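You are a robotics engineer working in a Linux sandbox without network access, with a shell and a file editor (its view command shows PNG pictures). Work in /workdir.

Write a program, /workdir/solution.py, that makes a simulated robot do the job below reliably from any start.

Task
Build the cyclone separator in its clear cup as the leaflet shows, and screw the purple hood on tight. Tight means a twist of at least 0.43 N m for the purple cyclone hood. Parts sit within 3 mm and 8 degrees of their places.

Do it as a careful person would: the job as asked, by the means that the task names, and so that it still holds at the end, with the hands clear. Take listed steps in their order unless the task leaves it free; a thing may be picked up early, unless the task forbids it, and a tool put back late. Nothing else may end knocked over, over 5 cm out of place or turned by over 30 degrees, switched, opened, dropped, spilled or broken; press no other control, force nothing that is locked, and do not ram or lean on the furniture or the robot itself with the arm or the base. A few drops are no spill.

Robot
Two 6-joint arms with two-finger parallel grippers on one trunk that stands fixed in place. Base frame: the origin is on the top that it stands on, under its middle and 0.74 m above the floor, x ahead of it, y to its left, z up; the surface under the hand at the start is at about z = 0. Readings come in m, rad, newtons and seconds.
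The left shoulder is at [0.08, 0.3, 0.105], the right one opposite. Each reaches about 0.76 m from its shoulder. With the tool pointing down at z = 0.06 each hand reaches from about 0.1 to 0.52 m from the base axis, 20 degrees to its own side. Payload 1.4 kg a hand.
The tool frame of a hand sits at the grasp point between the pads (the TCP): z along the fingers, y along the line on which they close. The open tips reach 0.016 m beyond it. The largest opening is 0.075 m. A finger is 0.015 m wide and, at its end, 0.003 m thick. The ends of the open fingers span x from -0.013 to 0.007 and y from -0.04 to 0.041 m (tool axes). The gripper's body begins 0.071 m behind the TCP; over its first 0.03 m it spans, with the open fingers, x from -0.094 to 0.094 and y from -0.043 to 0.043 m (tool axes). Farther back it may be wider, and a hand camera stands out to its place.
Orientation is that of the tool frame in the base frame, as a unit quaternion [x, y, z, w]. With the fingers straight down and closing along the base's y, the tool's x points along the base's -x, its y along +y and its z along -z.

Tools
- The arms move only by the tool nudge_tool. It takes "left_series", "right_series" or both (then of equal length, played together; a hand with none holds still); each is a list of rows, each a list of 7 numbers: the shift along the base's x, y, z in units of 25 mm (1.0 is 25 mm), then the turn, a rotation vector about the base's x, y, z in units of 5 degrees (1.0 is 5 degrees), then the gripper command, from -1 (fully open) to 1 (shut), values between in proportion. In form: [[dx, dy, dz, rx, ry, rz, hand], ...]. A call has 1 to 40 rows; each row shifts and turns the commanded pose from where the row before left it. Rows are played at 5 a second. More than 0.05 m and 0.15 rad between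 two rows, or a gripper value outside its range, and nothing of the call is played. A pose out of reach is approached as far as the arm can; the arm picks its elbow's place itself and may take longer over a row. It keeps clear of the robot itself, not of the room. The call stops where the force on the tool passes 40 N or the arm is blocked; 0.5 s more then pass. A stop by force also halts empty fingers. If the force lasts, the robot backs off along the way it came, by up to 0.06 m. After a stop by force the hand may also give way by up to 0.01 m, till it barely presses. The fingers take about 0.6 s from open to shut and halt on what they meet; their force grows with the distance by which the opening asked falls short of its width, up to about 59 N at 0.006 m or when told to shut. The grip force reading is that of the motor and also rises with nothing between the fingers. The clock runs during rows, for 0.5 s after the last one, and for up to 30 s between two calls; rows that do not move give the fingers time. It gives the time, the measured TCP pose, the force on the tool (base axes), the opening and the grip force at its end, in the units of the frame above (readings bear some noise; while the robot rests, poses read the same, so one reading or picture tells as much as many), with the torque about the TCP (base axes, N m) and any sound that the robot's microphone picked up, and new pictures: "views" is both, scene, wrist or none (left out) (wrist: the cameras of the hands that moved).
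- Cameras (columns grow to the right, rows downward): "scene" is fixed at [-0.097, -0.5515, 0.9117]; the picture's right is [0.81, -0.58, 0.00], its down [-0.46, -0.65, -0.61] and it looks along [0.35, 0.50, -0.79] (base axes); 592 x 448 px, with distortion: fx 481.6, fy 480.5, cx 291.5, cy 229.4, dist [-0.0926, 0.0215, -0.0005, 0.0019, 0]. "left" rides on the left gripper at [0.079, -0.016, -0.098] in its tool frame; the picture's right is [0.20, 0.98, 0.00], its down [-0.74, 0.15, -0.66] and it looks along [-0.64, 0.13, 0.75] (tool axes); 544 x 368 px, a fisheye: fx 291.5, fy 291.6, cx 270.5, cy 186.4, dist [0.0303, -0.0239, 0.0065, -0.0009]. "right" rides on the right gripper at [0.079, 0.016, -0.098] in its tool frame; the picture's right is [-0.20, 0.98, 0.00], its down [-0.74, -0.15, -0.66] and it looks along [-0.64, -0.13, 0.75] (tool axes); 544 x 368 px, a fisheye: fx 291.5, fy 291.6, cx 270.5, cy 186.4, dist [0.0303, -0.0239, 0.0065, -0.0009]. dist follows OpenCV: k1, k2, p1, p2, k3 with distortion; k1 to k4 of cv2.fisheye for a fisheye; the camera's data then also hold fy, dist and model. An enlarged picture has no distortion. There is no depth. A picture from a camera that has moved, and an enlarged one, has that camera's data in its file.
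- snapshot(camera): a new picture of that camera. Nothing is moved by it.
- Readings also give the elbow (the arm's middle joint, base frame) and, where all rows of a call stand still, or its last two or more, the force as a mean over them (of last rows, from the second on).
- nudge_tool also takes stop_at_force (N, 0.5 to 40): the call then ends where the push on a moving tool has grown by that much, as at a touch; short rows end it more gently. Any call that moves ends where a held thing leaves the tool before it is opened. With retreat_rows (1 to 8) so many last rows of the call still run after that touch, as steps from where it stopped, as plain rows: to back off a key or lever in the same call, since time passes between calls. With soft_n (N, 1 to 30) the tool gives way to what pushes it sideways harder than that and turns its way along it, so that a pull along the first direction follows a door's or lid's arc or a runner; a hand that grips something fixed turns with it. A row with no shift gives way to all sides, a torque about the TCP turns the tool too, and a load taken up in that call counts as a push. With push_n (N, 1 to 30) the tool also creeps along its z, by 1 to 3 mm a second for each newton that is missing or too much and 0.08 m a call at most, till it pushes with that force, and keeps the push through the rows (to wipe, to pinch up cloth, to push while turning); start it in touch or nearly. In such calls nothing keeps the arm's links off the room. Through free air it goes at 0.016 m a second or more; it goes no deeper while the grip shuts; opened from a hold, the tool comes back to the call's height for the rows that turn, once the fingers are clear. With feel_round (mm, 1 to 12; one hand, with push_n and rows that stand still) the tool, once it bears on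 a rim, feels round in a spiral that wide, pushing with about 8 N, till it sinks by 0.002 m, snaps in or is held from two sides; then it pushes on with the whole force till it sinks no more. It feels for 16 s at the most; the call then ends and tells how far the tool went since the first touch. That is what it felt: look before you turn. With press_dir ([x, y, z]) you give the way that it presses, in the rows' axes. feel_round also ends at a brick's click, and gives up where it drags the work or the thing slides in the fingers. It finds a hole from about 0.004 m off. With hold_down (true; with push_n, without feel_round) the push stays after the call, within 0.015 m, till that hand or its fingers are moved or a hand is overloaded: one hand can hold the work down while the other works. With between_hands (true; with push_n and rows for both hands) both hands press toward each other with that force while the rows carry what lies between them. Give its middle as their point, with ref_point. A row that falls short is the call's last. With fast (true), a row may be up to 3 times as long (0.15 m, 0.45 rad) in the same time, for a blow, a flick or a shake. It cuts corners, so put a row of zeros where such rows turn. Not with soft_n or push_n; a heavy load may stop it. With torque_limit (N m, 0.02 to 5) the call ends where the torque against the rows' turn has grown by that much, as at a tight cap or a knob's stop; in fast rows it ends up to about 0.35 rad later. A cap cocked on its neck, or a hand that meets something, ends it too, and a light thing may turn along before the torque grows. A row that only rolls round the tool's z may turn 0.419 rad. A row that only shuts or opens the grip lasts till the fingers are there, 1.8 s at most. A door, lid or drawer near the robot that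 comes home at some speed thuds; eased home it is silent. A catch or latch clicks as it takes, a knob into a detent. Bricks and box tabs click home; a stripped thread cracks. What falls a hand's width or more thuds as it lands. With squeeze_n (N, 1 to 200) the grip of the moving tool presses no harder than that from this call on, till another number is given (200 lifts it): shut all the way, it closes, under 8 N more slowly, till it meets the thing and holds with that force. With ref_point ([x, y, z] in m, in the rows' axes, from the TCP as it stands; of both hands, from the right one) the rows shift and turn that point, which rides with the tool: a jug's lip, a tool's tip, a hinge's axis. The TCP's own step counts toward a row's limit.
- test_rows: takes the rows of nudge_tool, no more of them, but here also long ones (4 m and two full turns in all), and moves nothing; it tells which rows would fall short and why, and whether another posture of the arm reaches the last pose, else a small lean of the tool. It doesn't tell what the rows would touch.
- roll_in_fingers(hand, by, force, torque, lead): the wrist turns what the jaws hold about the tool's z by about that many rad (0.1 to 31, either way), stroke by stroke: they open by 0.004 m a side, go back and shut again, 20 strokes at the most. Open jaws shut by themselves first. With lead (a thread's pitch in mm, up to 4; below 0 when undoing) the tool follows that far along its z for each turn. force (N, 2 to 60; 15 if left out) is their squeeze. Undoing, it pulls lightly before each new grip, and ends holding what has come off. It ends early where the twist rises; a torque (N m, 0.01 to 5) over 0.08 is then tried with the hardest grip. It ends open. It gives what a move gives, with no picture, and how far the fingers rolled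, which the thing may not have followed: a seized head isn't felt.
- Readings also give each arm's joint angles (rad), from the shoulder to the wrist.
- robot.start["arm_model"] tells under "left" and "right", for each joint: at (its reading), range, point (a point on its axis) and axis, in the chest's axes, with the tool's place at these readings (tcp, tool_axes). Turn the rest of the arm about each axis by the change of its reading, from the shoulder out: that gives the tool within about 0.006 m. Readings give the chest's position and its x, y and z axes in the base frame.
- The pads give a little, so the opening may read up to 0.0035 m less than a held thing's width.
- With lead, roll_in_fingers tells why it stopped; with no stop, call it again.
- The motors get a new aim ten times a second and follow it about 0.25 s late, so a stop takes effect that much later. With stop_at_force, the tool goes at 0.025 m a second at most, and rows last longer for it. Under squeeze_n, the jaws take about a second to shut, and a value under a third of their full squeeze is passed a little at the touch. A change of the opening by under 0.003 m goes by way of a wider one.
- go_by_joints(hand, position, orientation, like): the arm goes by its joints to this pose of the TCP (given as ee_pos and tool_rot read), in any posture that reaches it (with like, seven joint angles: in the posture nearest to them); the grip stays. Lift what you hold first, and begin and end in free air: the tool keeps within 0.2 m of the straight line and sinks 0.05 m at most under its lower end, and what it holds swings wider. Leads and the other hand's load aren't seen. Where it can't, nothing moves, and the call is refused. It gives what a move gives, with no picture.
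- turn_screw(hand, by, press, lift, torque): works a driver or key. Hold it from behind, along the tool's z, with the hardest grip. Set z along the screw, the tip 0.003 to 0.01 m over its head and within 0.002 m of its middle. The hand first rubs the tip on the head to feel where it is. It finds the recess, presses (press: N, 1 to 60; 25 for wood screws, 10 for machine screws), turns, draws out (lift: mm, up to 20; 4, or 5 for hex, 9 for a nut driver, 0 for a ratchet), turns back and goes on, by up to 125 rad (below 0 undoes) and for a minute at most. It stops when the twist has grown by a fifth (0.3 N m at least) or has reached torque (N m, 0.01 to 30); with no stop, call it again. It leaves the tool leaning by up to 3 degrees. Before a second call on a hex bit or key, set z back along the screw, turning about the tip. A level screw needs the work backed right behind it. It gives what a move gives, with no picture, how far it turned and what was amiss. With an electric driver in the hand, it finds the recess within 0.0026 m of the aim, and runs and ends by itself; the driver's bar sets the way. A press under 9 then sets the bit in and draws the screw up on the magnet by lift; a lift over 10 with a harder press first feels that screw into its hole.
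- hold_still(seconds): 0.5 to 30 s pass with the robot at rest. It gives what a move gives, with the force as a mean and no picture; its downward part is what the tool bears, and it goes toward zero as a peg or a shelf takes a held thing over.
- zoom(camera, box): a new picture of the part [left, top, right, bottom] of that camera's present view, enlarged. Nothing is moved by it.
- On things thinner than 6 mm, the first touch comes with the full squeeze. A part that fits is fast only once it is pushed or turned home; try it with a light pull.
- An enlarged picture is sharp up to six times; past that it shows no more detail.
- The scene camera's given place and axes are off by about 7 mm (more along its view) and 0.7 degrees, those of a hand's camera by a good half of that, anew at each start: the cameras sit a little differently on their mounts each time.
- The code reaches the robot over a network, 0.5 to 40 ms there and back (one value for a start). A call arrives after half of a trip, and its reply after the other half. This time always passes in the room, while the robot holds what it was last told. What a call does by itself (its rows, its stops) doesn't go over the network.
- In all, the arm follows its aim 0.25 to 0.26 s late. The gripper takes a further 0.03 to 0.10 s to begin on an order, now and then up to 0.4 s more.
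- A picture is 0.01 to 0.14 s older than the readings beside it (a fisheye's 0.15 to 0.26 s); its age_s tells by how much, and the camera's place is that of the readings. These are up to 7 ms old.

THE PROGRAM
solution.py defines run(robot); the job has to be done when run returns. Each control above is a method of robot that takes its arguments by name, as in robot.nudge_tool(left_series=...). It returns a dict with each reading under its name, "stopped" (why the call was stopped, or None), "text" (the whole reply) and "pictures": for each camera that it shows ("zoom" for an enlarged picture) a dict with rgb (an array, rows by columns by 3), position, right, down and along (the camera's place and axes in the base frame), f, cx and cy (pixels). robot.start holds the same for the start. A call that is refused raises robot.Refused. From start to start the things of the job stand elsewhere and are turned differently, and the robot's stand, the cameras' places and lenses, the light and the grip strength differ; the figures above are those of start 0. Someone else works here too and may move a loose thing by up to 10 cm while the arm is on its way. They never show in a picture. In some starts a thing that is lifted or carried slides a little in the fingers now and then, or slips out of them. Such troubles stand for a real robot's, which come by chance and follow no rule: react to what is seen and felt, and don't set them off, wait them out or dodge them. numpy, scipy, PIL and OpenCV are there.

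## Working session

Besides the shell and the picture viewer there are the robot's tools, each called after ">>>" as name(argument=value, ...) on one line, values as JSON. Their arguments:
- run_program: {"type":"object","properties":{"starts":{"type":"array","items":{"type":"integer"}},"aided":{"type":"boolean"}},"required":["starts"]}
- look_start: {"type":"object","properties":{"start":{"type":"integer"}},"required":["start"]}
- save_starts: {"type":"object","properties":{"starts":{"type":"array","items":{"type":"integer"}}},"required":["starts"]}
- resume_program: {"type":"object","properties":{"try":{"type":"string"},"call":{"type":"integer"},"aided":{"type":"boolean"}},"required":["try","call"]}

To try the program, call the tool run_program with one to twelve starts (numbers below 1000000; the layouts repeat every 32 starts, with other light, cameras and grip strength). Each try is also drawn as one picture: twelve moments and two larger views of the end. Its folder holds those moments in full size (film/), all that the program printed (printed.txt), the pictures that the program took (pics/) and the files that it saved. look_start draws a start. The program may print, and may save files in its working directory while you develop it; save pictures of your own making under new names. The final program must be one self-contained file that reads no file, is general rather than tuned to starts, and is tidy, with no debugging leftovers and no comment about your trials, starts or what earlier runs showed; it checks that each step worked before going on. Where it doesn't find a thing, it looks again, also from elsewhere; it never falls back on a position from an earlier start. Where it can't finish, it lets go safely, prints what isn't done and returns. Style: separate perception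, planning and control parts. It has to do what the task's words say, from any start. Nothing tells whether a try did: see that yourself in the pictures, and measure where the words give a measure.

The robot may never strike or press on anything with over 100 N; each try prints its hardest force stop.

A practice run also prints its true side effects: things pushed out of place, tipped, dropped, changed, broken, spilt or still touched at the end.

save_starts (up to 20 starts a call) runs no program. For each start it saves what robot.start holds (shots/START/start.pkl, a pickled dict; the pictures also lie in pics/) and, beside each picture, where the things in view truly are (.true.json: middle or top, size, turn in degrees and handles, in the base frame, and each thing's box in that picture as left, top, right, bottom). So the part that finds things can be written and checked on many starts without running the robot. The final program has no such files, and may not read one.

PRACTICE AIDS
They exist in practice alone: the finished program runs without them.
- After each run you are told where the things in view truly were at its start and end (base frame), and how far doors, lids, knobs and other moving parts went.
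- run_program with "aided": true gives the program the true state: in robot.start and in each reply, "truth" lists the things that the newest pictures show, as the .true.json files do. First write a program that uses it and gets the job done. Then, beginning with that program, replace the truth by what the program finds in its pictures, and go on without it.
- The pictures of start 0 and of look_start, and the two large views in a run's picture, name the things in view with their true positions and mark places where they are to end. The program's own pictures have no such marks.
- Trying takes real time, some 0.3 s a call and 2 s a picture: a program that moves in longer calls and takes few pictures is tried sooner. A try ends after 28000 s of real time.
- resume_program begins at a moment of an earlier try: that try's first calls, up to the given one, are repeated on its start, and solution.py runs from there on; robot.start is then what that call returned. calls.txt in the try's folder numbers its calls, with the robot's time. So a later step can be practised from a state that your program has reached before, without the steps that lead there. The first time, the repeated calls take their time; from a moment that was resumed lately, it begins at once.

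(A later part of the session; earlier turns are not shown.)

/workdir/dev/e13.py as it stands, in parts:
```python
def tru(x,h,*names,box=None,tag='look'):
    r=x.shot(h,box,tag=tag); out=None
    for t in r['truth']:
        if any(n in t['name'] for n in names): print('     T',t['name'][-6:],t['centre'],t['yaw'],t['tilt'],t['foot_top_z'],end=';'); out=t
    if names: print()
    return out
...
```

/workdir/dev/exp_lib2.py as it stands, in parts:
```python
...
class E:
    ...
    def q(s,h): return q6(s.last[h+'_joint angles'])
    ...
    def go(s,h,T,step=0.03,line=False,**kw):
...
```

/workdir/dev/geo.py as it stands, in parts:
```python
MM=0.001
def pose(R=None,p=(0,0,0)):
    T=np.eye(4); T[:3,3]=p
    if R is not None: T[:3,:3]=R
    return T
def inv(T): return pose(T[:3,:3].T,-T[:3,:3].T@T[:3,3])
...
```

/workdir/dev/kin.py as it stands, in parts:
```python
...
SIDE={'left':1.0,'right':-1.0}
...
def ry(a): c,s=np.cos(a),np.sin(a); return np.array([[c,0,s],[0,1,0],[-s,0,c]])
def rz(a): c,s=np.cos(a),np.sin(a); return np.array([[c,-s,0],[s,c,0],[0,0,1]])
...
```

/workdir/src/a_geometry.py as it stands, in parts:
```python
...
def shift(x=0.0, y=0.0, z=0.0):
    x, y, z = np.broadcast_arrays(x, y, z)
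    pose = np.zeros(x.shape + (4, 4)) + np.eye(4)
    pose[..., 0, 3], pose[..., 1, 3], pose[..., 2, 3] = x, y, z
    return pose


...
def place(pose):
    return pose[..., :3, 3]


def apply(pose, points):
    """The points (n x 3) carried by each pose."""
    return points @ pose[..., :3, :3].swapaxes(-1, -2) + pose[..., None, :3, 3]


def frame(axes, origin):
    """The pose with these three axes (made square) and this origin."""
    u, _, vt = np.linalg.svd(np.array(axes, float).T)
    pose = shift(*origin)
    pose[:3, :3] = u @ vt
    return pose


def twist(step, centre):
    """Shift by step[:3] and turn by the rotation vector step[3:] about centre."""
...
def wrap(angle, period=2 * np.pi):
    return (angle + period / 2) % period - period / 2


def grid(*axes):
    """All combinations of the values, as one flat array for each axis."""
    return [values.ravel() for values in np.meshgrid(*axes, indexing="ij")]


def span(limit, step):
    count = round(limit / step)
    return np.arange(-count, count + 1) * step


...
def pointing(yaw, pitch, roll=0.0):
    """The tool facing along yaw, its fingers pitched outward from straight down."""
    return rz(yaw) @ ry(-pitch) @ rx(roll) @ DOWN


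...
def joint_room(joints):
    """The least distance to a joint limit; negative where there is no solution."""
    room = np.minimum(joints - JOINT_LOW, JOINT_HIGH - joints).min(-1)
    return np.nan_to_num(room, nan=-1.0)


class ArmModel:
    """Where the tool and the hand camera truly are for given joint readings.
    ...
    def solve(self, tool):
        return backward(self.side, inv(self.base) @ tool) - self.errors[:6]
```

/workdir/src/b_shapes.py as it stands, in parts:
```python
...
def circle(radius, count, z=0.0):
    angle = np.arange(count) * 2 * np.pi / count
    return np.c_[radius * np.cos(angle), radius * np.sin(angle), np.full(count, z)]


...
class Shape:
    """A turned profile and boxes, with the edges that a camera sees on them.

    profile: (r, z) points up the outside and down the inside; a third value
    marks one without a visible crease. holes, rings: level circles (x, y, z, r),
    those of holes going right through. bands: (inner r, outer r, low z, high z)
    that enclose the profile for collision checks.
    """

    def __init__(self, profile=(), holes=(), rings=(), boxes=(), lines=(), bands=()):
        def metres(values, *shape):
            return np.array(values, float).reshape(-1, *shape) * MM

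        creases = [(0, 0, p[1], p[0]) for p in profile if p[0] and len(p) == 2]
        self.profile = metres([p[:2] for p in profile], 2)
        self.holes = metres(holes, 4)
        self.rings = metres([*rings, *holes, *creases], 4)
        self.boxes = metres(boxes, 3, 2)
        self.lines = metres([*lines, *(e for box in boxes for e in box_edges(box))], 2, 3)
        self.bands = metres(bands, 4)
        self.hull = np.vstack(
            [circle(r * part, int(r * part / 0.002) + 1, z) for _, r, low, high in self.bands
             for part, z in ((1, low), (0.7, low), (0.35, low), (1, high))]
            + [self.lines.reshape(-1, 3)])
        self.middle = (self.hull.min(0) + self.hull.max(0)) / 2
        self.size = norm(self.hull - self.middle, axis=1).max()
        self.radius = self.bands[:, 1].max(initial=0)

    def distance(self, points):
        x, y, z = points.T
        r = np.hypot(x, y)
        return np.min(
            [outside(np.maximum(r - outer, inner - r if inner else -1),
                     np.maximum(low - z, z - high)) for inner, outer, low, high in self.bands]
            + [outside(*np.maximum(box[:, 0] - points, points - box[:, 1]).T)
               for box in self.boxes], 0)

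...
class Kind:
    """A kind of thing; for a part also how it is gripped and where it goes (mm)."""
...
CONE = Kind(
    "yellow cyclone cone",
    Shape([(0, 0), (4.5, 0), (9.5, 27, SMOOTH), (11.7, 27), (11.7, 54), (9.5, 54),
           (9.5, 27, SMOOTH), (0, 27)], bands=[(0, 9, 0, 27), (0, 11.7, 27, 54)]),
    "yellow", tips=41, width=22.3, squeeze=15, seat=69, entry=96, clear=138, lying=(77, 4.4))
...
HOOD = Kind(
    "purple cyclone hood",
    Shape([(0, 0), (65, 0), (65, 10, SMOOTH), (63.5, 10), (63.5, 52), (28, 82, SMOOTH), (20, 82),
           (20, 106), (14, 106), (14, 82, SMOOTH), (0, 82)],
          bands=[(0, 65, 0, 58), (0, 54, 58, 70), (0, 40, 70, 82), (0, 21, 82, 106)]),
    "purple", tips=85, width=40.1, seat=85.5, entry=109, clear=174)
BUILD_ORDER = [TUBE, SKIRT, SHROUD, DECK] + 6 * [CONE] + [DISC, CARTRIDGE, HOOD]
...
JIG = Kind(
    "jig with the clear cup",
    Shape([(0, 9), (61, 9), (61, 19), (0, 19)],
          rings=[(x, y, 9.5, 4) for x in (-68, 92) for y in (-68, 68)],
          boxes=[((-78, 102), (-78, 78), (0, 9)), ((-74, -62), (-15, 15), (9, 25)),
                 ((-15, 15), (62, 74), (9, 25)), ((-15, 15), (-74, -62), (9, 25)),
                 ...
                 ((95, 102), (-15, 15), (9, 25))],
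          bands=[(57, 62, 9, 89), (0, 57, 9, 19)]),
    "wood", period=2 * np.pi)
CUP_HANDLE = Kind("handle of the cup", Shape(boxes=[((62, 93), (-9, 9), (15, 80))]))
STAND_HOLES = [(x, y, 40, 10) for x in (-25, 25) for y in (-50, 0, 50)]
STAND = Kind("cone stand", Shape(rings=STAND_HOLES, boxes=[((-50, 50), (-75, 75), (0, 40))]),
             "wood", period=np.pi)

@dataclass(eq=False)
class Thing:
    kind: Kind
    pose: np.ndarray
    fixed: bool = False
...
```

View /tmp/m.png

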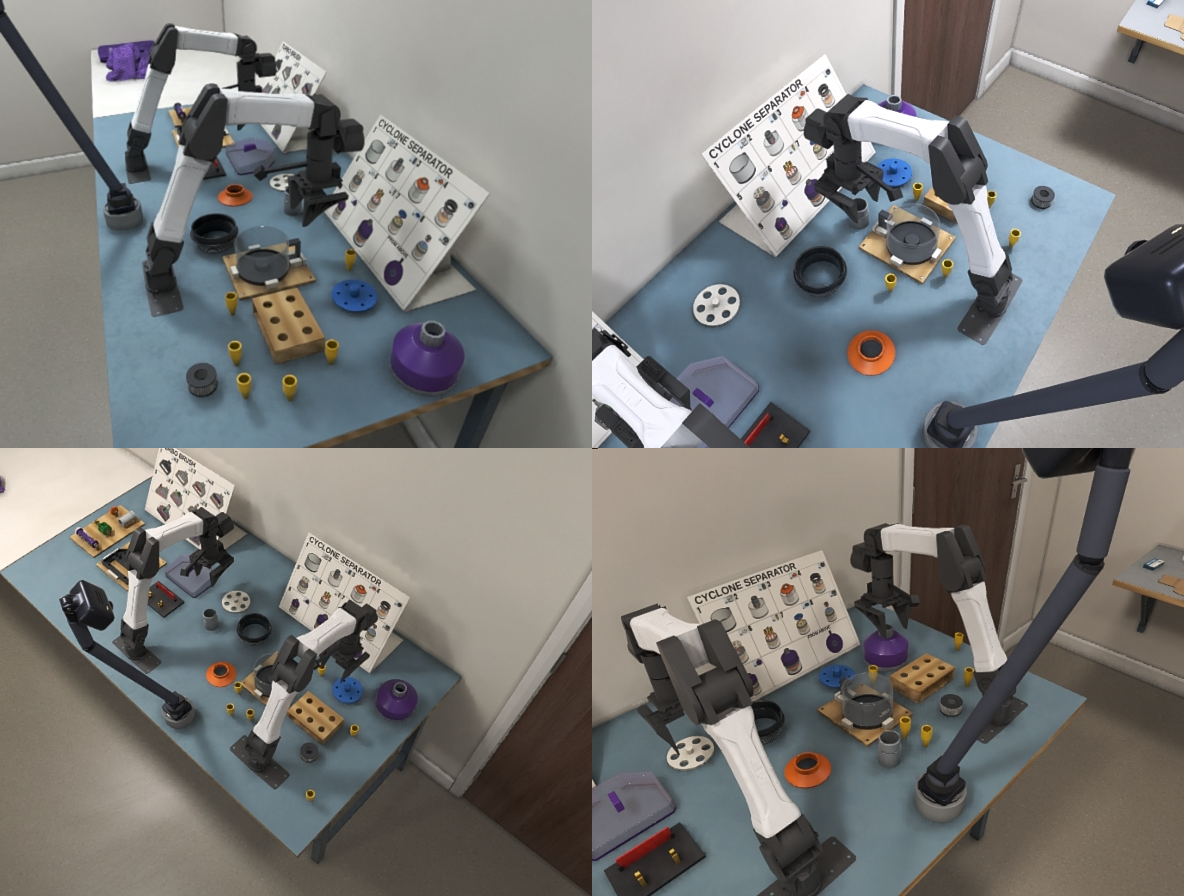

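```bash
cd /workdir/src && python3 - <<'E'
s=open('b_shapes.py').read()
s=s.replace('''

@dataclass(eq=False)
class Thing:''','''SHEET = [(0, -210, 0), (0, 210, 0), (124, 210, 265), (124, -210, 265)]
LEAFLET = Kind(
    "leaflet",
    Shape(lines=list(zip(SHEET, SHEET[1:] + SHEET[:1])),
          blocks=[((z * 124 / 265, 195), (-210, 210), (z, z + 22)) for z in range(0, 265, 22)]),
    "white", period=2 * np.pi)
MAST = Kind("camera mast", Shape(bands=[(0, 52, 0, 45), (0, 35, 45, 90), (0, 22, 90, 700)]))
ARM_FOOT = Kind("foot of an arm", Shape(blocks=[((-38, 38), (-100, 100), (0, 20))],
                                        bands=[(0, 48, 0, 140)]))
NEXT_BENCH = Kind("neighbouring workplace", Shape(blocks=[
    ((-200, 500), sorted((side * 465, side * 1200)), (0, 65)) for side in (-1, 1)] + [
    ((170, 500), sorted((side * 620, side * 1200)), (0, 280)) for side in (-1, 1)]))


@dataclass(eq=False)
class Thing:''')
s=s.replace('''those of holes going right through. bands: (inner r, outer r, low z, high z)
    that enclose the profile for collision checks.
    """

    def __init__(self, profile=(), holes=(), rings=(), boxes=(), lines=(), bands=()):''','''those of holes going right through. For collision checks only: bands (inner r,
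    outer r, low z, high z) that enclose the profile, and blocks (further boxes).
    """

    def __init__(self, profile=(), holes=(), rings=(), boxes=(), lines=(), bands=(), blocks=()):''')
s=s.replace('''        self.hull = np.vstack(''','''        self.blocks = metres([*boxes, *blocks], 3, 2)
        self.hull = np.vstack(''')
s=s.replace('''            + [self.lines.reshape(-1, 3)])''','''            + [list(itertools.product(*box)) for box in self.blocks])''')
s=s.replace('''               for box in self.boxes], 0)''','''               for box in self.blocks], 0)''')
s=s.replace('''CUP_HANDLE = Kind("handle of the cup", Shape(boxes=[((62, 93), (-9, 9), (15, 80))]))
''','')
s=s.replace('''          bands=[(57, 62, 9, 89), (0, 57, 9, 19)]),''','''          bands=[(57, 62, 9, 89), (0, 57, 9, 19)], blocks=[((62, 93), (-9, 9), (15, 80))]),''')
s=s.replace('''

@dataclass(eq=False)
class Thing:''','''
FINGER_ROWS = [(12.5, 2.5, (2, -6)), (6, 3, (1.5, -6, -14)), (-2, 3.5, (1, -10, -23)),
               (-13, 4.5, (0, -12, -24, -36)), (-28, 8, (-3, -22, -41, -60)),
               (-48, 13, (-10, -33, -56, -79))]
PAD = np.array([-2, 0, 10]) * MM


def finger_balls(opening):
    """Balls (x, y, z, r) in the tool frame that fill the two fingers."""
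    return np.array([(x, side * (opening / MM / 2 + r), z, r) for side in (-1, 1)
                     for z, r, places in FINGER_ROWS for x in places]) * MM


def hand_balls(side):
    """Balls in the tool frame that fill the gripper's body and its camera."""
    rails = [(x, y, -76, 18) for x in (-12, -44, -78) for y in (-42, 0, 42)]
    motor = [(-44, 0, z, 36) for z in (-110, -140, -170)]
    camera = [(15, -8 * side, -120, 16), (50, -12 * side, -120, 16), (87, -18 * side, -107, 27)]
    return np.array(rails + motor + camera) * MM


def along_z(radius, start, end, x=0.0):
    return np.array([(x, 0, z, radius) for z in np.linspace(start, end, 7)]) * MM


LINK_BALLS = [along_z(40, 45, 264), along_z(42, 0, 252, -12), along_z(42, 0, 74)[::3]]


def moved_balls(pose, balls):
    centres = apply(pose, balls[:, :3])
    return np.concatenate([centres, np.broadcast_to(balls[:, 3:], centres[..., :1].shape)], -1)


def arm_balls(model, joints):
    """Balls in the base frame that fill a whole arm, but for its fingers."""
    parts = zip(model.links(joints), LINK_BALLS + [hand_balls(model.side)])
    return np.concatenate([moved_balls(pose, balls) for pose, balls in parts], -2)


@dataclass(eq=False)
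class Thing:''')
open('b_shapes.py','w').write(s)
E
cat > d_planning.py <<'E'


# =============================================================================
# Planning: clearance and paths
# =============================================================================

ROOMY = 0.05        # clearances above this are all the same
TIGHT = 0.003       # the least clearance that is allowed
BERTH = 0.025       # the clearance wanted on the way
ROW_TIME = 0.2


@dataclass
class Load:
    """A part in the fingers, with its pose in the tool frame."""
    thing: Thing
    pose: np.ndarray


class Space:
    """All that one arm has to keep clear of."""

    def __init__(self, model, things, other_arm):
        self.model, self.things, self.other_arm = model, things, other_arm

    def clearance(self, joints, opening, load=None, target=None):
        """The least distance to anything, for each set of joint angles.

        With a target the hand is at work on it: the fingers may touch it, and
        may come closer to the table and the assembly, which are known best.
        """
        upper, *_, tool = self.model.links(joints)
        fingers = moved_balls(tool, finger_balls(opening))
        links, hand = np.split(arm_balls(self.model, joints), [sum(map(len, LINK_BALLS))], 1)
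        if load:
            hull = load.thing.kind.shape.hull
            carried = moved_balls(tool @ load.pose, np.c_[hull, np.zeros(len(hull))])
            hand = np.concatenate([hand, carried], 1)
        leeway = 3 if target else 1
        found = [leeway * (fingers[..., 2] - fingers[..., 3]).min(1) + (target is not None) * BERTH
                 * ((fingers[..., 2] - fingers[..., 3]).min(1) > 0.0015),
                 (hand[..., 2] - hand[..., 3]).min(1)]
        for thing in self.things:
            if load and thing is load.thing:
                continue
            found.append(self.to_thing(thing, hand))
            if thing.kind is not ARM_FOOT:
                found.append(self.to_thing(thing, links))
            if thing is not target:
                found.append(self.to_thing(thing, fingers) * (leeway if thing.fixed else 1))
        found.append(self.to_balls(hand, moved_balls(upper, LINK_BALLS[0])))
        found.append(self.to_balls(np.concatenate([links, hand, fingers[:, ::6]], 1)[:, ::2],
                                   self.other_arm[None]) - 0.02)
        return np.minimum(np.min(found, 0), ROOMY)

    @staticmethod
    def to_thing(thing, balls):
        reach = thing.kind.shape.size + ROOMY + balls[..., 3]
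        near = ((balls[..., :3] - thing.middle) ** 2).sum(-1) < reach ** 2
        distance = np.full(near.shape, np.inf)
        if near.any():
            local = apply(inv(thing.pose), balls[near][:, :3])
            distance[near] = thing.kind.shape.distance(local) - balls[near][:, 3]
        return distance.min(1)

    @staticmethod
    def to_balls(balls, others):
        a, b = balls[..., :3], others[..., :3]
        square = ((a * a).sum(-1)[:, :, None] + (b * b).sum(-1)[:, None]
                  - 2 * a @ b.swapaxes(1, 2))
        return (np.sqrt(np.abs(square)) - balls[..., 3:] - others[:, None, :, 3]).min((1, 2))


def efforts(model, joints):
    """How long each leg between joint angles is, turns counted as metres too."""
    tools = model.tool(joints)
    steps = gap(tools[1:], tools[:-1])
    return np.max([norm(steps[:, :3], axis=1), 0.33 * norm(steps[:, 3:], axis=1),
                   0.25 * np.abs(np.diff(joints, axis=0)).max(1)], 0)


def timed(model, corners, speed):
    """Joint angles row by row along the corners, starting and ending gently."""
    dense = np.vstack([np.linspace(a, b, 6)[:-1] for a, b in zip(corners, corners[1:])]
                      + [corners[-1]])
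    along = np.r_[0, np.cumsum(efforts(model, dense) + 1e-9)]
    count = int(np.ceil(along[-1] / (speed * ROW_TIME)))
    ticks = np.linspace(0, along[-1], 4 * count + 1)
    even = np.c_[tuple(np.interp(ticks, along, column) for column in dense.T)]
    padded = np.pad(even, ((4, 4), (0, 0)), "edge")
    return np.lib.stride_tricks.sliding_window_view(padded, 5, axis=0).mean(-1)[::4]


def raised(model, joints, random, count=150):
    """Joint angles that lift the hand from here, by various amounts and ways."""
    tool = model.tool(joints)
    out = (place(tool) - model.foot) * (1, 1, 0)
    radius = norm(out)
    rise, pull, lean = random.random((3, count, 1))
    steps = np.c_[rise * (0, 0, 0.22) + pull ** 2 * (0.3 - radius) * out / radius,
                  lean ** 2 * np.cross(out / radius, (0, 0, 1)) * 35 * DEG]
    options = model.solve(twist(steps, place(tool)) @ tool)
    return np.vstack([joints, options[joint_room(options) > 0.04]])


def routes(space, start, end, opening, load=None, berth=BERTH):
    """Collision-free ways between two postures, as lists of corners, best first."""
    random = np.random.default_rng(0)
    first, second = (raised(space.model, joints, random) for joints in (start, end))
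    picks = [(0, 0)] + [(random.integers(len(first)) * (random.random() > 0.2),
                         random.integers(len(second)) * (random.random() > 0.2))
                        for _ in range(120)]
    ways = [np.array([start, first[i], second[j], end]) for i, j in dict.fromkeys(picks)]
    lengths = [efforts(space.model, way).sum() for way in ways]
    at_ends = space.clearance(np.array([start, end]), opening, load)
    least = min(TIGHT * berth / BERTH, at_ends.min() - 0.001)
    found = []
    for index in np.argsort(lengths):
        if len(found) > 2 and lengths[index] > sorted(cost for cost, _ in found)[1]:
            break
        clear = space.clearance(timed(space.model, ways[index], 0.06), opening, load)
        if clear.min() > least:
            crowding = np.maximum(1 - clear / berth, 0) ** 2
            found.append((lengths[index] + 0.4 * crowding.sum(), index))
    return [ways[index] for _, index in sorted(found)[:4]]


# =============================================================================
# Planning: which hand grips a part how
# =============================================================================

PITCHES = np.arange(-20, 61, 5) * DEG
SPINS = np.arange(24) * 15 * DEG
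BACK_OFF = shift(z=-0.045)
LOOK_ABOVE = 0.007
LIFT = 0.025
DETOUR_COST = 12.0


@dataclass
class Spot:
    """Where a part is to be put, and the heights above it that matter on the way."""
    pose: np.ndarray
    entry: float = 0.005
    clear: float = LIFT
    final: bool = False
    period: float = 0.0

    def above(self, height):
        return shift(z=height) @ self.pose


@dataclass
class Move:
    """One pick and place; the grip is the tool's pose in the part's frame."""
    cost: float
    hand: str
    thing: Thing
    grip: np.ndarray
    spot: Spot
    grip_at_spot: np.ndarray = field(repr=False)


def openings(kind):
    """The fingers' opening before they grip a part, and when they let it go."""
    width = kind.width * MM
    return min(width + 0.024, FULL_OPENING), width + 0.011


def grips(kind):
    """Tool poses in the part's frame: a row for each way to hold it, a column for each spin."""
    pitch, side = grid(PITCHES, (-1, 1) if kind.aside else (0,))
    height = (kind.tips + 5 * np.cos(pitch) + 6.5 * np.abs(np.sin(pitch))) * MM
    ways = shift(0, side * kind.aside * MM, height) @ pointing(0, pitch) @ shift(*-PAD)
    return rz(SPINS) @ ways[:, None]


def posture_cost(space, tools, opening, load=None, target=None):
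    """What speaks against each tool pose: tight room, joint limits, a long reach."""
    joints = space.model.solve(tools)
    room = joint_room(joints)
    valid = room > 0.035
    cost = np.full(room.shape, np.inf)
    if valid.any():
        clear = space.clearance(joints[valid], opening, load, target)
        reach = norm((place(tools[valid]) - space.model.foot)[:, :2], axis=1)
        cost[valid] = np.where(clear > TIGHT, (0.02 / np.clip(clear, TIGHT, 0.02)) ** 2 - 1, np.inf)
        cost[valid] += (np.maximum(0.15 / room[valid] - 1, 0) + ((reach - 0.3) / 0.25) ** 2
                        + (joints[valid][:, 5] / (90 * DEG)) ** 2)
    return cost


def worst_cost(space, stages, opening, target):
    """The highest cost over several stages, each checked only where the earlier ones work."""
    cost = np.zeros(stages[0].shape[:-2])
    for tools in stages:
        cost[joint_room(space.model.solve(tools)) < 0.035] = np.inf
    for tools in stages:
        open_ = np.isfinite(cost)
        cost[open_] = np.maximum(cost[open_], posture_cost(space, tools[open_], opening,
                                                           target=target))
    return cost


def pick_cost(space, thing, pose, grip):
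    tools = pose @ grip
    cost = worst_cost(space, [tools, tools @ BACK_OFF, shift(z=LIFT) @ tools],
                      openings(thing.kind)[0], thing)
    pitch = np.arccos(np.clip(-grip[..., 2, 2], -1, 1)) * np.sign(-grip[..., 2, 0])
    level = np.abs(tools[..., 2, 1]) < np.sin(8 * DEG)
    return np.where(level, cost + ((pitch - 22 * DEG) / (20 * DEG)) ** 2, np.inf)


def over_spot(model, kind, spot, grip):
    """The tool with the part over the assembly, leaning it as little as the reach allows."""
    out = (place(spot.pose) - model.foot) * (1, 1, 0)
    axis = np.cross(out / norm(out), (0, 0, 1))
    tools = None
    for lean in np.array([18, 12, 6, 0]) * DEG:
        part = spot.above(spot.clear + kind.shape.radius * np.sin(lean))
        option = twist(np.r_[0, 0, 0, axis * lean], place(part)) @ part @ grip
        fits = joint_room(model.solve(option)) > 0.06
        tools = option if tools is None else np.where(fits[..., None, None], option, tools)
    return tools


def place_cost(space, thing, spot, grip):
    tools = spot.pose @ grip
    stages = [tools, tools @ BACK_OFF, spot.above(spot.entry + LOOK_ABOVE) @ grip,
              over_spot(space.model, thing.kind, spot, grip)]
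    cost = worst_cost(space, stages, openings(thing.kind)[1], thing)
    return np.where(np.abs(tools[..., 2, 1]) < np.sin(20 * DEG), cost, np.inf)


def pairings(period):
    """Which spins at the pick (rows) go with which at the place (columns)."""
    if not period:
        return np.zeros((len(SPINS), len(SPINS)))
    return np.where(np.abs(wrap(SPINS[:, None] - SPINS, period)) < DEG, 0, np.inf)


class MovePlanner:
    """Ranks the ways of bringing parts to spots, in the world as it stands."""

    def __init__(self, spaces):
        self.spaces = spaces
        self.known = {}

    def table(self, cost_of, hand, thing, where):
        key = (cost_of, hand, thing if cost_of is pick_cost else thing.kind, id(where))
        if key not in self.known:
            self.known[key] = where, cost_of(self.spaces[hand], thing, where, grips(thing.kind))
        return self.known[key][1]

    def direct(self, thing, spot, start=None, count=12):
        """The best single moves to the spot, from the part's pose or another start."""
        start = thing.pose if start is None else start
        grip = grips(thing.kind)
        moves = []
        for hand in self.spaces:
            picking = self.table(pick_cost, hand, thing, start)
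            if np.isfinite(picking).any():
                placing = self.table(place_cost, hand, thing, spot)
                cost = picking[:, :, None] + placing[:, None] + pairings(spot.period)
                best, ends = cost.min(2), cost.argmin(2)
                for index in np.argsort(best, axis=None)[:count]:
                    way, spin = np.unravel_index(index, best.shape)
                    if np.isfinite(best[way, spin]):
                        moves.append(Move(best[way, spin], hand, thing, grip[way, spin], spot,
                                          grip[way, ends[way, spin]]))
        return sorted(moves, key=lambda move: move.cost)

    def cost(self, thing, spot, start=None):
        return min((move.cost for move in self.direct(thing, spot, start, 1)), default=np.inf)

    def match(self, things, spots):
        """The part and spot to begin with, such that the others remain within reach."""
        costs = np.minimum([[self.cost(thing, spot) for spot in spots] for thing in things], 100)
        return min(((things[i], spots[j]) for i, j in zip(*linear_sum_assignment(costs))),
                   key=lambda pair: self.cost(*pair))

    def moves(self, thing, spot, stopovers):
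        """The first moves toward the spot, best first: direct ones, or to a stopover."""
        moves = self.direct(thing, spot)
        if not moves or moves[0].cost > DETOUR_COST + 6:
            for stopover in stopovers():
                first = self.direct(thing, stopover, count=3)
                onward = self.cost(thing, spot, stopover.pose) if first else np.inf
                for move in first:
                    move.cost += onward + DETOUR_COST
                moves += [move for move in first if np.isfinite(move.cost)]
        return sorted(moves, key=lambda move: move.cost)


def screwing_stroke(spaces, hood):
    """The hand and the grips, in clockwise order, of the best stroke on the hood."""
    yaws = np.arange(72 + 20) * -5 * DEG
    grip = rz(yaws) @ grips(HOOD)[:, :1]
    tools = shift(*place(hood.pose)) @ grip
    best = (np.inf, None, None)
    for hand, space in spaces.items():
        stages = [tools, shift(z=0.006) @ tools, shift(z=-0.016) @ tools, tools @ BACK_OFF]
        cost = worst_cost(space, stages[:2] + stages[3:], openings(HOOD)[0], hood)
        cost += ((PITCHES[:, None] - 20 * DEG) / (20 * DEG)) ** 2
        for count in (21, 17, 13, 9):
            worst = np.lib.stride_tricks.sliding_window_view(cost, count, axis=1).max(-1)
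            way, first = np.unravel_index(worst.argmin(), worst.shape)
            total = worst[way, first] + 100 / count
            if total < best[0]:
                best = (total, hand, grip[way, first:first + count])
    return best[1:]
E
cat > /workdir/dev/plantest.py <<'E'
import sys,json,glob,pickle,time
for f in ('a_geometry','b_shapes','d_planning'): exec(open(f'/workdir/src/{f}.py').read())
np.set_printoptions(precision=3,suppress=True,linewidth=160)
KIND={k.name.split()[-1]:k for k in BUILD_ORDER+[STAND,LEAFLET]}; KIND['cup']=JIG
def truth_things(s):
    seen={}
    for f in glob.glob(f'/workdir/shots/{s}/pics/*.true.json'):
        for t in json.load(open(f))['things']: seen[(t['name'],*t['centre'])]=t
    return from_truth(seen.values())
def from_truth(ts):
    out=[]
    for t in ts:
        n=t['name'].split()[-1]
        if n not in KIND or (n=='leaflet' and 'cyclone' not in t['name']): continue
        k=KIND[n]; x,y,z=t['centre']; yaw=t['yaw']*DEG
        if k is JIG: T=shift(x-0.016,y)
        elif k is STAND: T=shift(x,y)@rz(yaw+np.pi/2)
        elif k is LEAFLET: T=shift(x-0.0965,y)
        elif t['tilt']>60: T=shift(x,y,0.0095)@rz(yaw)@ry(77*DEG)@shift(z=-0.027)
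        else: T=shift(x,y,t['foot_top_z'][0])@rz(yaw)
        out.append(Thing(k,T,k is JIG))
    return out
def nominal(h):
    s=SIDE[h]; return frame([[0.2028*s,0.9792,0],[-0.7385,0.153*s,-0.657],[-0.643,0.1333*s,0.754]],(0.079,-0.016*s,-0.098))
def describe(m,model):
    T=m.thing.pose@m.grip; U=m.spot.pose@m.grip_at_spot
    p=np.degrees(np.arcsin(-m.grip[2,0])); q=model.solve(T); u=model.solve(U)
    return '%s c%.1f p%.0f r%.2f/%.2f J6 %.0f/%.0f%s'%(m.hand[0],m.cost,p,norm((place(T)-model.foot)[:2]),norm((place(U)-model.foot)[:2]),np.degrees(q[5]),np.degrees(u[5]),'' if m.spot.final else ' RELAY')
def main(s,paths=False):
    things=truth_things(s); jig=[t for t in things if t.kind is JIG][0]; stand=[t for t in things if t.kind is STAND][0]
    if not any(t.kind is LEAFLET for t in things): things.append(Thing(LEAFLET,jig.pose@shift(0.2475)))
    things+=[Thing(MAST,shift()),Thing(NEXT_BENCH,jig.pose)]+[Thing(ARM_FOOT,shift(*BASE*(1,sd,0))) for sd in (1,-1)]
    M={h:ArmModel(SIDE[h],nominal(h)) for h in SIDE}
    park={h:M[h].solve(shift(*M[h].foot)@rz(SIDE[h]*45*DEG)@shift(0.25,0,0.28)@pointing(0,40*DEG)) for h in SIDE}
    spaces={h:Space(M[h],things,arm_balls(M[o],park[o])) for h,o in (('left','right'),('right','left'))}
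    holes=[Spot(jig.pose@shift(x,y,0.069),0.027,0.069,True) for x,y,_ in apply(rz(np.pi/2),circle(0.035,6))]
    print('LAYOUT',s,place(jig.pose)[:2],len(things)); cur=dict(park)
    for kind in BUILD_ORDER:
        t0=time.time(); loose=[t for t in things if t.kind is kind and not t.fixed]
        if not loose: print('  missing',kind.name); continue
        spots=holes if kind is CONE else [Spot(jig.pose@shift(z=kind.seat*MM)@rz(np.pi/2),(kind.entry-kind.seat)*MM,(kind.clear-kind.seat)*MM,True,kind.period)]
        P=MovePlanner(spaces); thing,spot=P.match(loose,spots)
        def stop():
            if kind is CONE: return [Spot(stand.pose@shift(x*MM,y*MM,0.013),0.027,0.045) for x,y,_,_ in STAND_HOLES]
            xs,ys=grid(np.arange(0.14,0.5,0.06),place(jig.pose)[1]+span(0.36,0.06)); pts=np.c_[xs,ys,0*xs+0.01]
            free=np.min([t.kind.shape.distance(apply(inv(t.pose),pts)) for t in things if t is not thing],0)-kind.shape.radius
            return [Spot(shift(x,y)) for x,y,_ in pts[free>0.03]]
        ms=P.moves(thing,spot,stop)
        if not ms: print('  %-9s NO MOVE'%kind.name.split()[-1],place(thing.pose)[:2]); m=None
        else:
            m=ms[0]; extra=''
            if paths:
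                sp=spaces[m.hand]; mod=M[m.hand]; T=thing.pose@m.grip
                r1=routes(sp,cur[m.hand],mod.solve(T@BACK_OFF),openings(kind)[0]); load=Load(thing,inv(m.grip))
                r2=routes(sp,mod.solve(shift(z=LIFT)@T),mod.solve(over_spot(mod,kind,m.spot,m.grip_at_spot)),kind.width*MM,load)
                cur[m.hand]=mod.solve(m.spot.pose@m.grip_at_spot@BACK_OFF)
                for r,ld,o in ((r1,None,openings(kind)[0]),(r2,load,kind.width*MM)):
                    if not r: extra+=' NOROUTE'
                    else: Q=timed(mod,r[0],0.06); c=sp.clearance(Q,o,ld); extra+=' | L%.2f zmax%.2f c%.0f n<15:%d'%(efforts(mod,r[0]).sum(),place(mod.tool(Q))[:,2].max(),c.min()*1000,(c<0.015).sum())
            if paths or m.cost>7 or not m.spot.final: print('  %-9s'%kind.name.split()[-1],place(thing.pose)[:2],describe(m,M[m.hand]),'%.1fs'%(time.time()-t0),extra)
        thing.pose=spot.pose; thing.fixed=True
        if kind is CONE: holes=[h for h in holes if h is not spot]
    h,g=screwing_stroke(spaces,thing); print('  screw',h,len(g),np.degrees(np.arcsin(-g[0][2,0])).round())
if __name__=='__main__':
    for s in sys.argv[2:]: main(int(s),sys.argv[1]=='p')
E
cd /workdir; time python3 dev/plantest.py p 0 13
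```

```text
LAYOUT 0 [0.292 0.065] 20
  tube      [0.443 0.103] l c0.3 p20 r0.43/0.32 J6 -3/0 0.4s  | L0.44 zmax0.28 c26 n<15:0 | L0.25 zmax0.19 c23 n<15:0
  skirt     [0.258 0.349] l c0.4 p20 r0.20/0.32 J6 18/0 0.7s  | L0.46 zmax0.14 c21 n<15:0 | L0.49 zmax0.18 c17 n<15:0
  shroud    [0.442 0.268] l c0.1 p20 r0.36/0.31 J6 14/6 1.3s  | L0.38 zmax0.14 c25 n<15:0 | L0.38 zmax0.25 c15 n<15:0
  deck      [0.455 0.441] l c0.2 p20 r0.41/0.32 J6 -13/0 1.0s  | L0.35 zmax0.15 c24 n<15:0 | L0.54 zmax0.19 c15 n<15:0
  cone      [ 0.076 -0.092] l c0.4 p25 r0.39/0.35 J6 -28/-26 1.2s  | L0.44 zmax0.16 c24 n<15:0 | L0.32 zmax0.23 c22 n<15:0
  cone      [0.13  0.036] l c0.4 p20 r0.27/0.30 J6 5/-51 1.0s  | L0.20 zmax0.17 c27 n<15:0 | L0.34 zmax0.19 c23 n<15:0
  cone      [0.217 0.243] l c1.2 p25 r0.16/0.34 J6 37/41 0.7s  | L0.59 zmax0.17 c30 n<15:0 | L0.29 zmax0.21 c21 n<15:0
  cone      [0.445 0.02 ] l c1.7 p40 r0.47/0.29 J6 -35/35 0.8s  | L0.49 zmax0.24 c22 n<15:0 | L0.45 zmax0.30 c21 n<15:0
  cone      [ 0.346 -0.145] r c11.2 p40 r0.32/0.39 J6 38/30 1.3s  | L0.39 zmax0.28 c32 n<15:0 | L0.40 zmax0.26 c5 n<15:3
  cone      [ 0.172 -0.335] r c17.6 p20 r0.11/0.43 J6 46/-7 0.7s  | L0.52 zmax0.16 c13 n<15:1 | L0.68 zmax0.21 c16 n<15:0
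  disc      [ 0.427 -0.1  ] r c0.5 p20 r0.41/0.43 J6 -16/12 0.9s  | L0.23 zmax0.18 c26 n<15:0 | L0.35 zmax0.20 c15 n<15:1
  cartridge [ 0.301 -0.335] r c1.3 p25 r0.24/0.43 J6 85/-2 0.8s  | L0.76 zmax0.20 c25 n<15:0 | L0.88 zmax0.23 c15 n<15:0
  hood      [ 0.489 -0.269] r c0.5 p25 r0.42/0.43 J6 5/-2 0.5s  | L0.41 zmax0.20 c25 n<15:0 | L0.48 zmax0.32 c25 n<15:0
  screw left 21 35.0Traceback (most recent call last):
  File "/workdir/dev/plantest.py", line 65, in <module>
    for s in sys.argv[2:]: main(int(s),sys.argv[1]=='p')
                           ~~~~^^^^^^^^^^^^^^^^^^^^^^^^^
  File "/workdir/dev/plantest.py", line 30, in main
    things=truth_things(s); jig=[t for t in things if t.kind is JIG][0]; stand=[t for t in things if t.kind is STAND][0]
                                                                               ~~~~~~~~~~~~~~~~~~~~~~~~~~~~~~~~~~~~~~^^^
IndexError: list index out of range

real	0m12.195s
user	0m11.889s
sys	0m0.229s
```

```bash
cd /workdir; sed -i 's|things=truth_things(s); jig=\[t for t in things if t.kind is JIG\]\[0\]; stand=|things=truth_things(s); jig=[t for t in things if t.kind is JIG][0]\n    if not any(t.kind is STAND for t in things): things.append(Thing(STAND,jig.pose@shift(-0.01,-0.195)))\n    stand=|' dev/plantest.py; time python3 dev/plantest.py n $(seq 1 15)
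```

```text
LAYOUT 1 [0.292 0.065] 20
  cone      [ 0.224 -0.223] l c9.2 p35 r0.54/0.33 J6 -32/10 0.1s 
  screw left 21 35.0Traceback (most recent call last):
  File "/workdir/dev/plantest.py", line 67, in <module>
    for s in sys.argv[2:]: main(int(s),sys.argv[1]=='p')
                           ~~~~^^^^^^^^^^^^^^^^^^^^^^^^^
  File "/workdir/dev/plantest.py", line 30, in main
    things=truth_things(s); jig=[t for t in things if t.kind is JIG][0]
                                ~~~~~~~~~~~~~~~~~~~~~~~~~~~~~~~~~~~~^^^
IndexError: list index out of range

real	0m5.557s
user	0m5.548s
sys	0m0.151s
```

```bash
cd /workdir; python3 - <<'E'
s=open('dev/plantest.py').read()
s=s.replace("    return from_truth(seen.values())","""    ts=list(seen.values())
    if not any('cup' in t['name'] for t in ts):
        c=[t for t in ts if 'cover' in t['name']][0]; ts.append(dict(name='cup',centre=[c['centre'][0]-0.118,c['centre'][1]-0.555,0],yaw=0))
    return from_truth(ts)""")
open('dev/plantest.py','w').write(s)
E
time python3 dev/plantest.py n $(seq 2 15)
```

```text
LAYOUT 2 [ 0.292 -0.085] 20
  cone      [ 0.475 -0.088] r c8.2 p10 r0.46/0.33 J6 -7/65 0.3s 
  cone      [ 0.134 -0.247] l c8.3 p55 r0.54/0.41 J6 -22/-30 0.1s 
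  screw right 21 35.0
LAYOUT 3 [ 0.292 -0.135] 20
  screw right 21 35.0
LAYOUT 4 [ 0.292 -0.035] 20
  cone      [ 0.189 -0.324] r c8.1 p10 r0.13/0.38 J6 38/-36 0.2s 
  cone      NO MOVE [ 0.141 -0.106]
  screw right 21 35.0
LAYOUT 5 [ 0.292 -0.035] 20
  cone      [ 0.209 -0.373] r c7.7 p10 r0.16/0.38 J6 32/16 0.1s 
  screw right 21 35.0
LAYOUT 6 [ 0.292 -0.135] 20
  screw right 21 35.0
LAYOUT 7 [0.292 0.065] 20
  cone      [0.434 0.   ] l c8.8 p35 r0.47/0.33 J6 -40/10 0.2s 
  screw left 21 35.0
LAYOUT 8 [0.292 0.015] 20
  cone      [ 0.217 -0.319] r c9.3 p35 r0.15/0.39 J6 54/19 0.1s 
  screw left 21 35.0
LAYOUT 9 [ 0.242 -0.085] 19
  missing yellow cyclone cone
  screw left 21 40.0
LAYOUT 10 [ 0.292 -0.335] 20
  cone      [ 0.484 -0.4  ] r c8.8 p35 r0.43/0.23 J6 36/-35 0.1s 
  screw right 17 35.0
LAYOUT 11 [ 0.292 -0.035] 20
  cone      [ 0.428 -0.119] r c8.3 p35 r0.40/0.35 J6 -3/13 0.2s 
  screw right 21 35.0
LAYOUT 12 [ 0.292 -0.235] 20
  screw right 17 35.0
LAYOUT 13 [ 0.292 -0.335] 20
  cone      [ 0.182 -0.306] l c10.4 p55 r0.61/0.63 J6 -14/-16 0.1s 
  screw right 17 35.0
LAYOUT 14 [0.292 0.065] 20
  cone      [0.426 0.045] l c8.2 p10 r0.44/0.34 J6 -34/68 0.2s 
  screw left 21 35.0
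LAYOUT 15 [ 0.292 -0.085] 20
  cone      [ 0.187 -0.353] r c8.4 p10 r0.13/0.33 J6 32/65 0.1s 
  screw right 21 35.0
real	1m4.240s
user	1m2.967s
sys	0m0.774s
```

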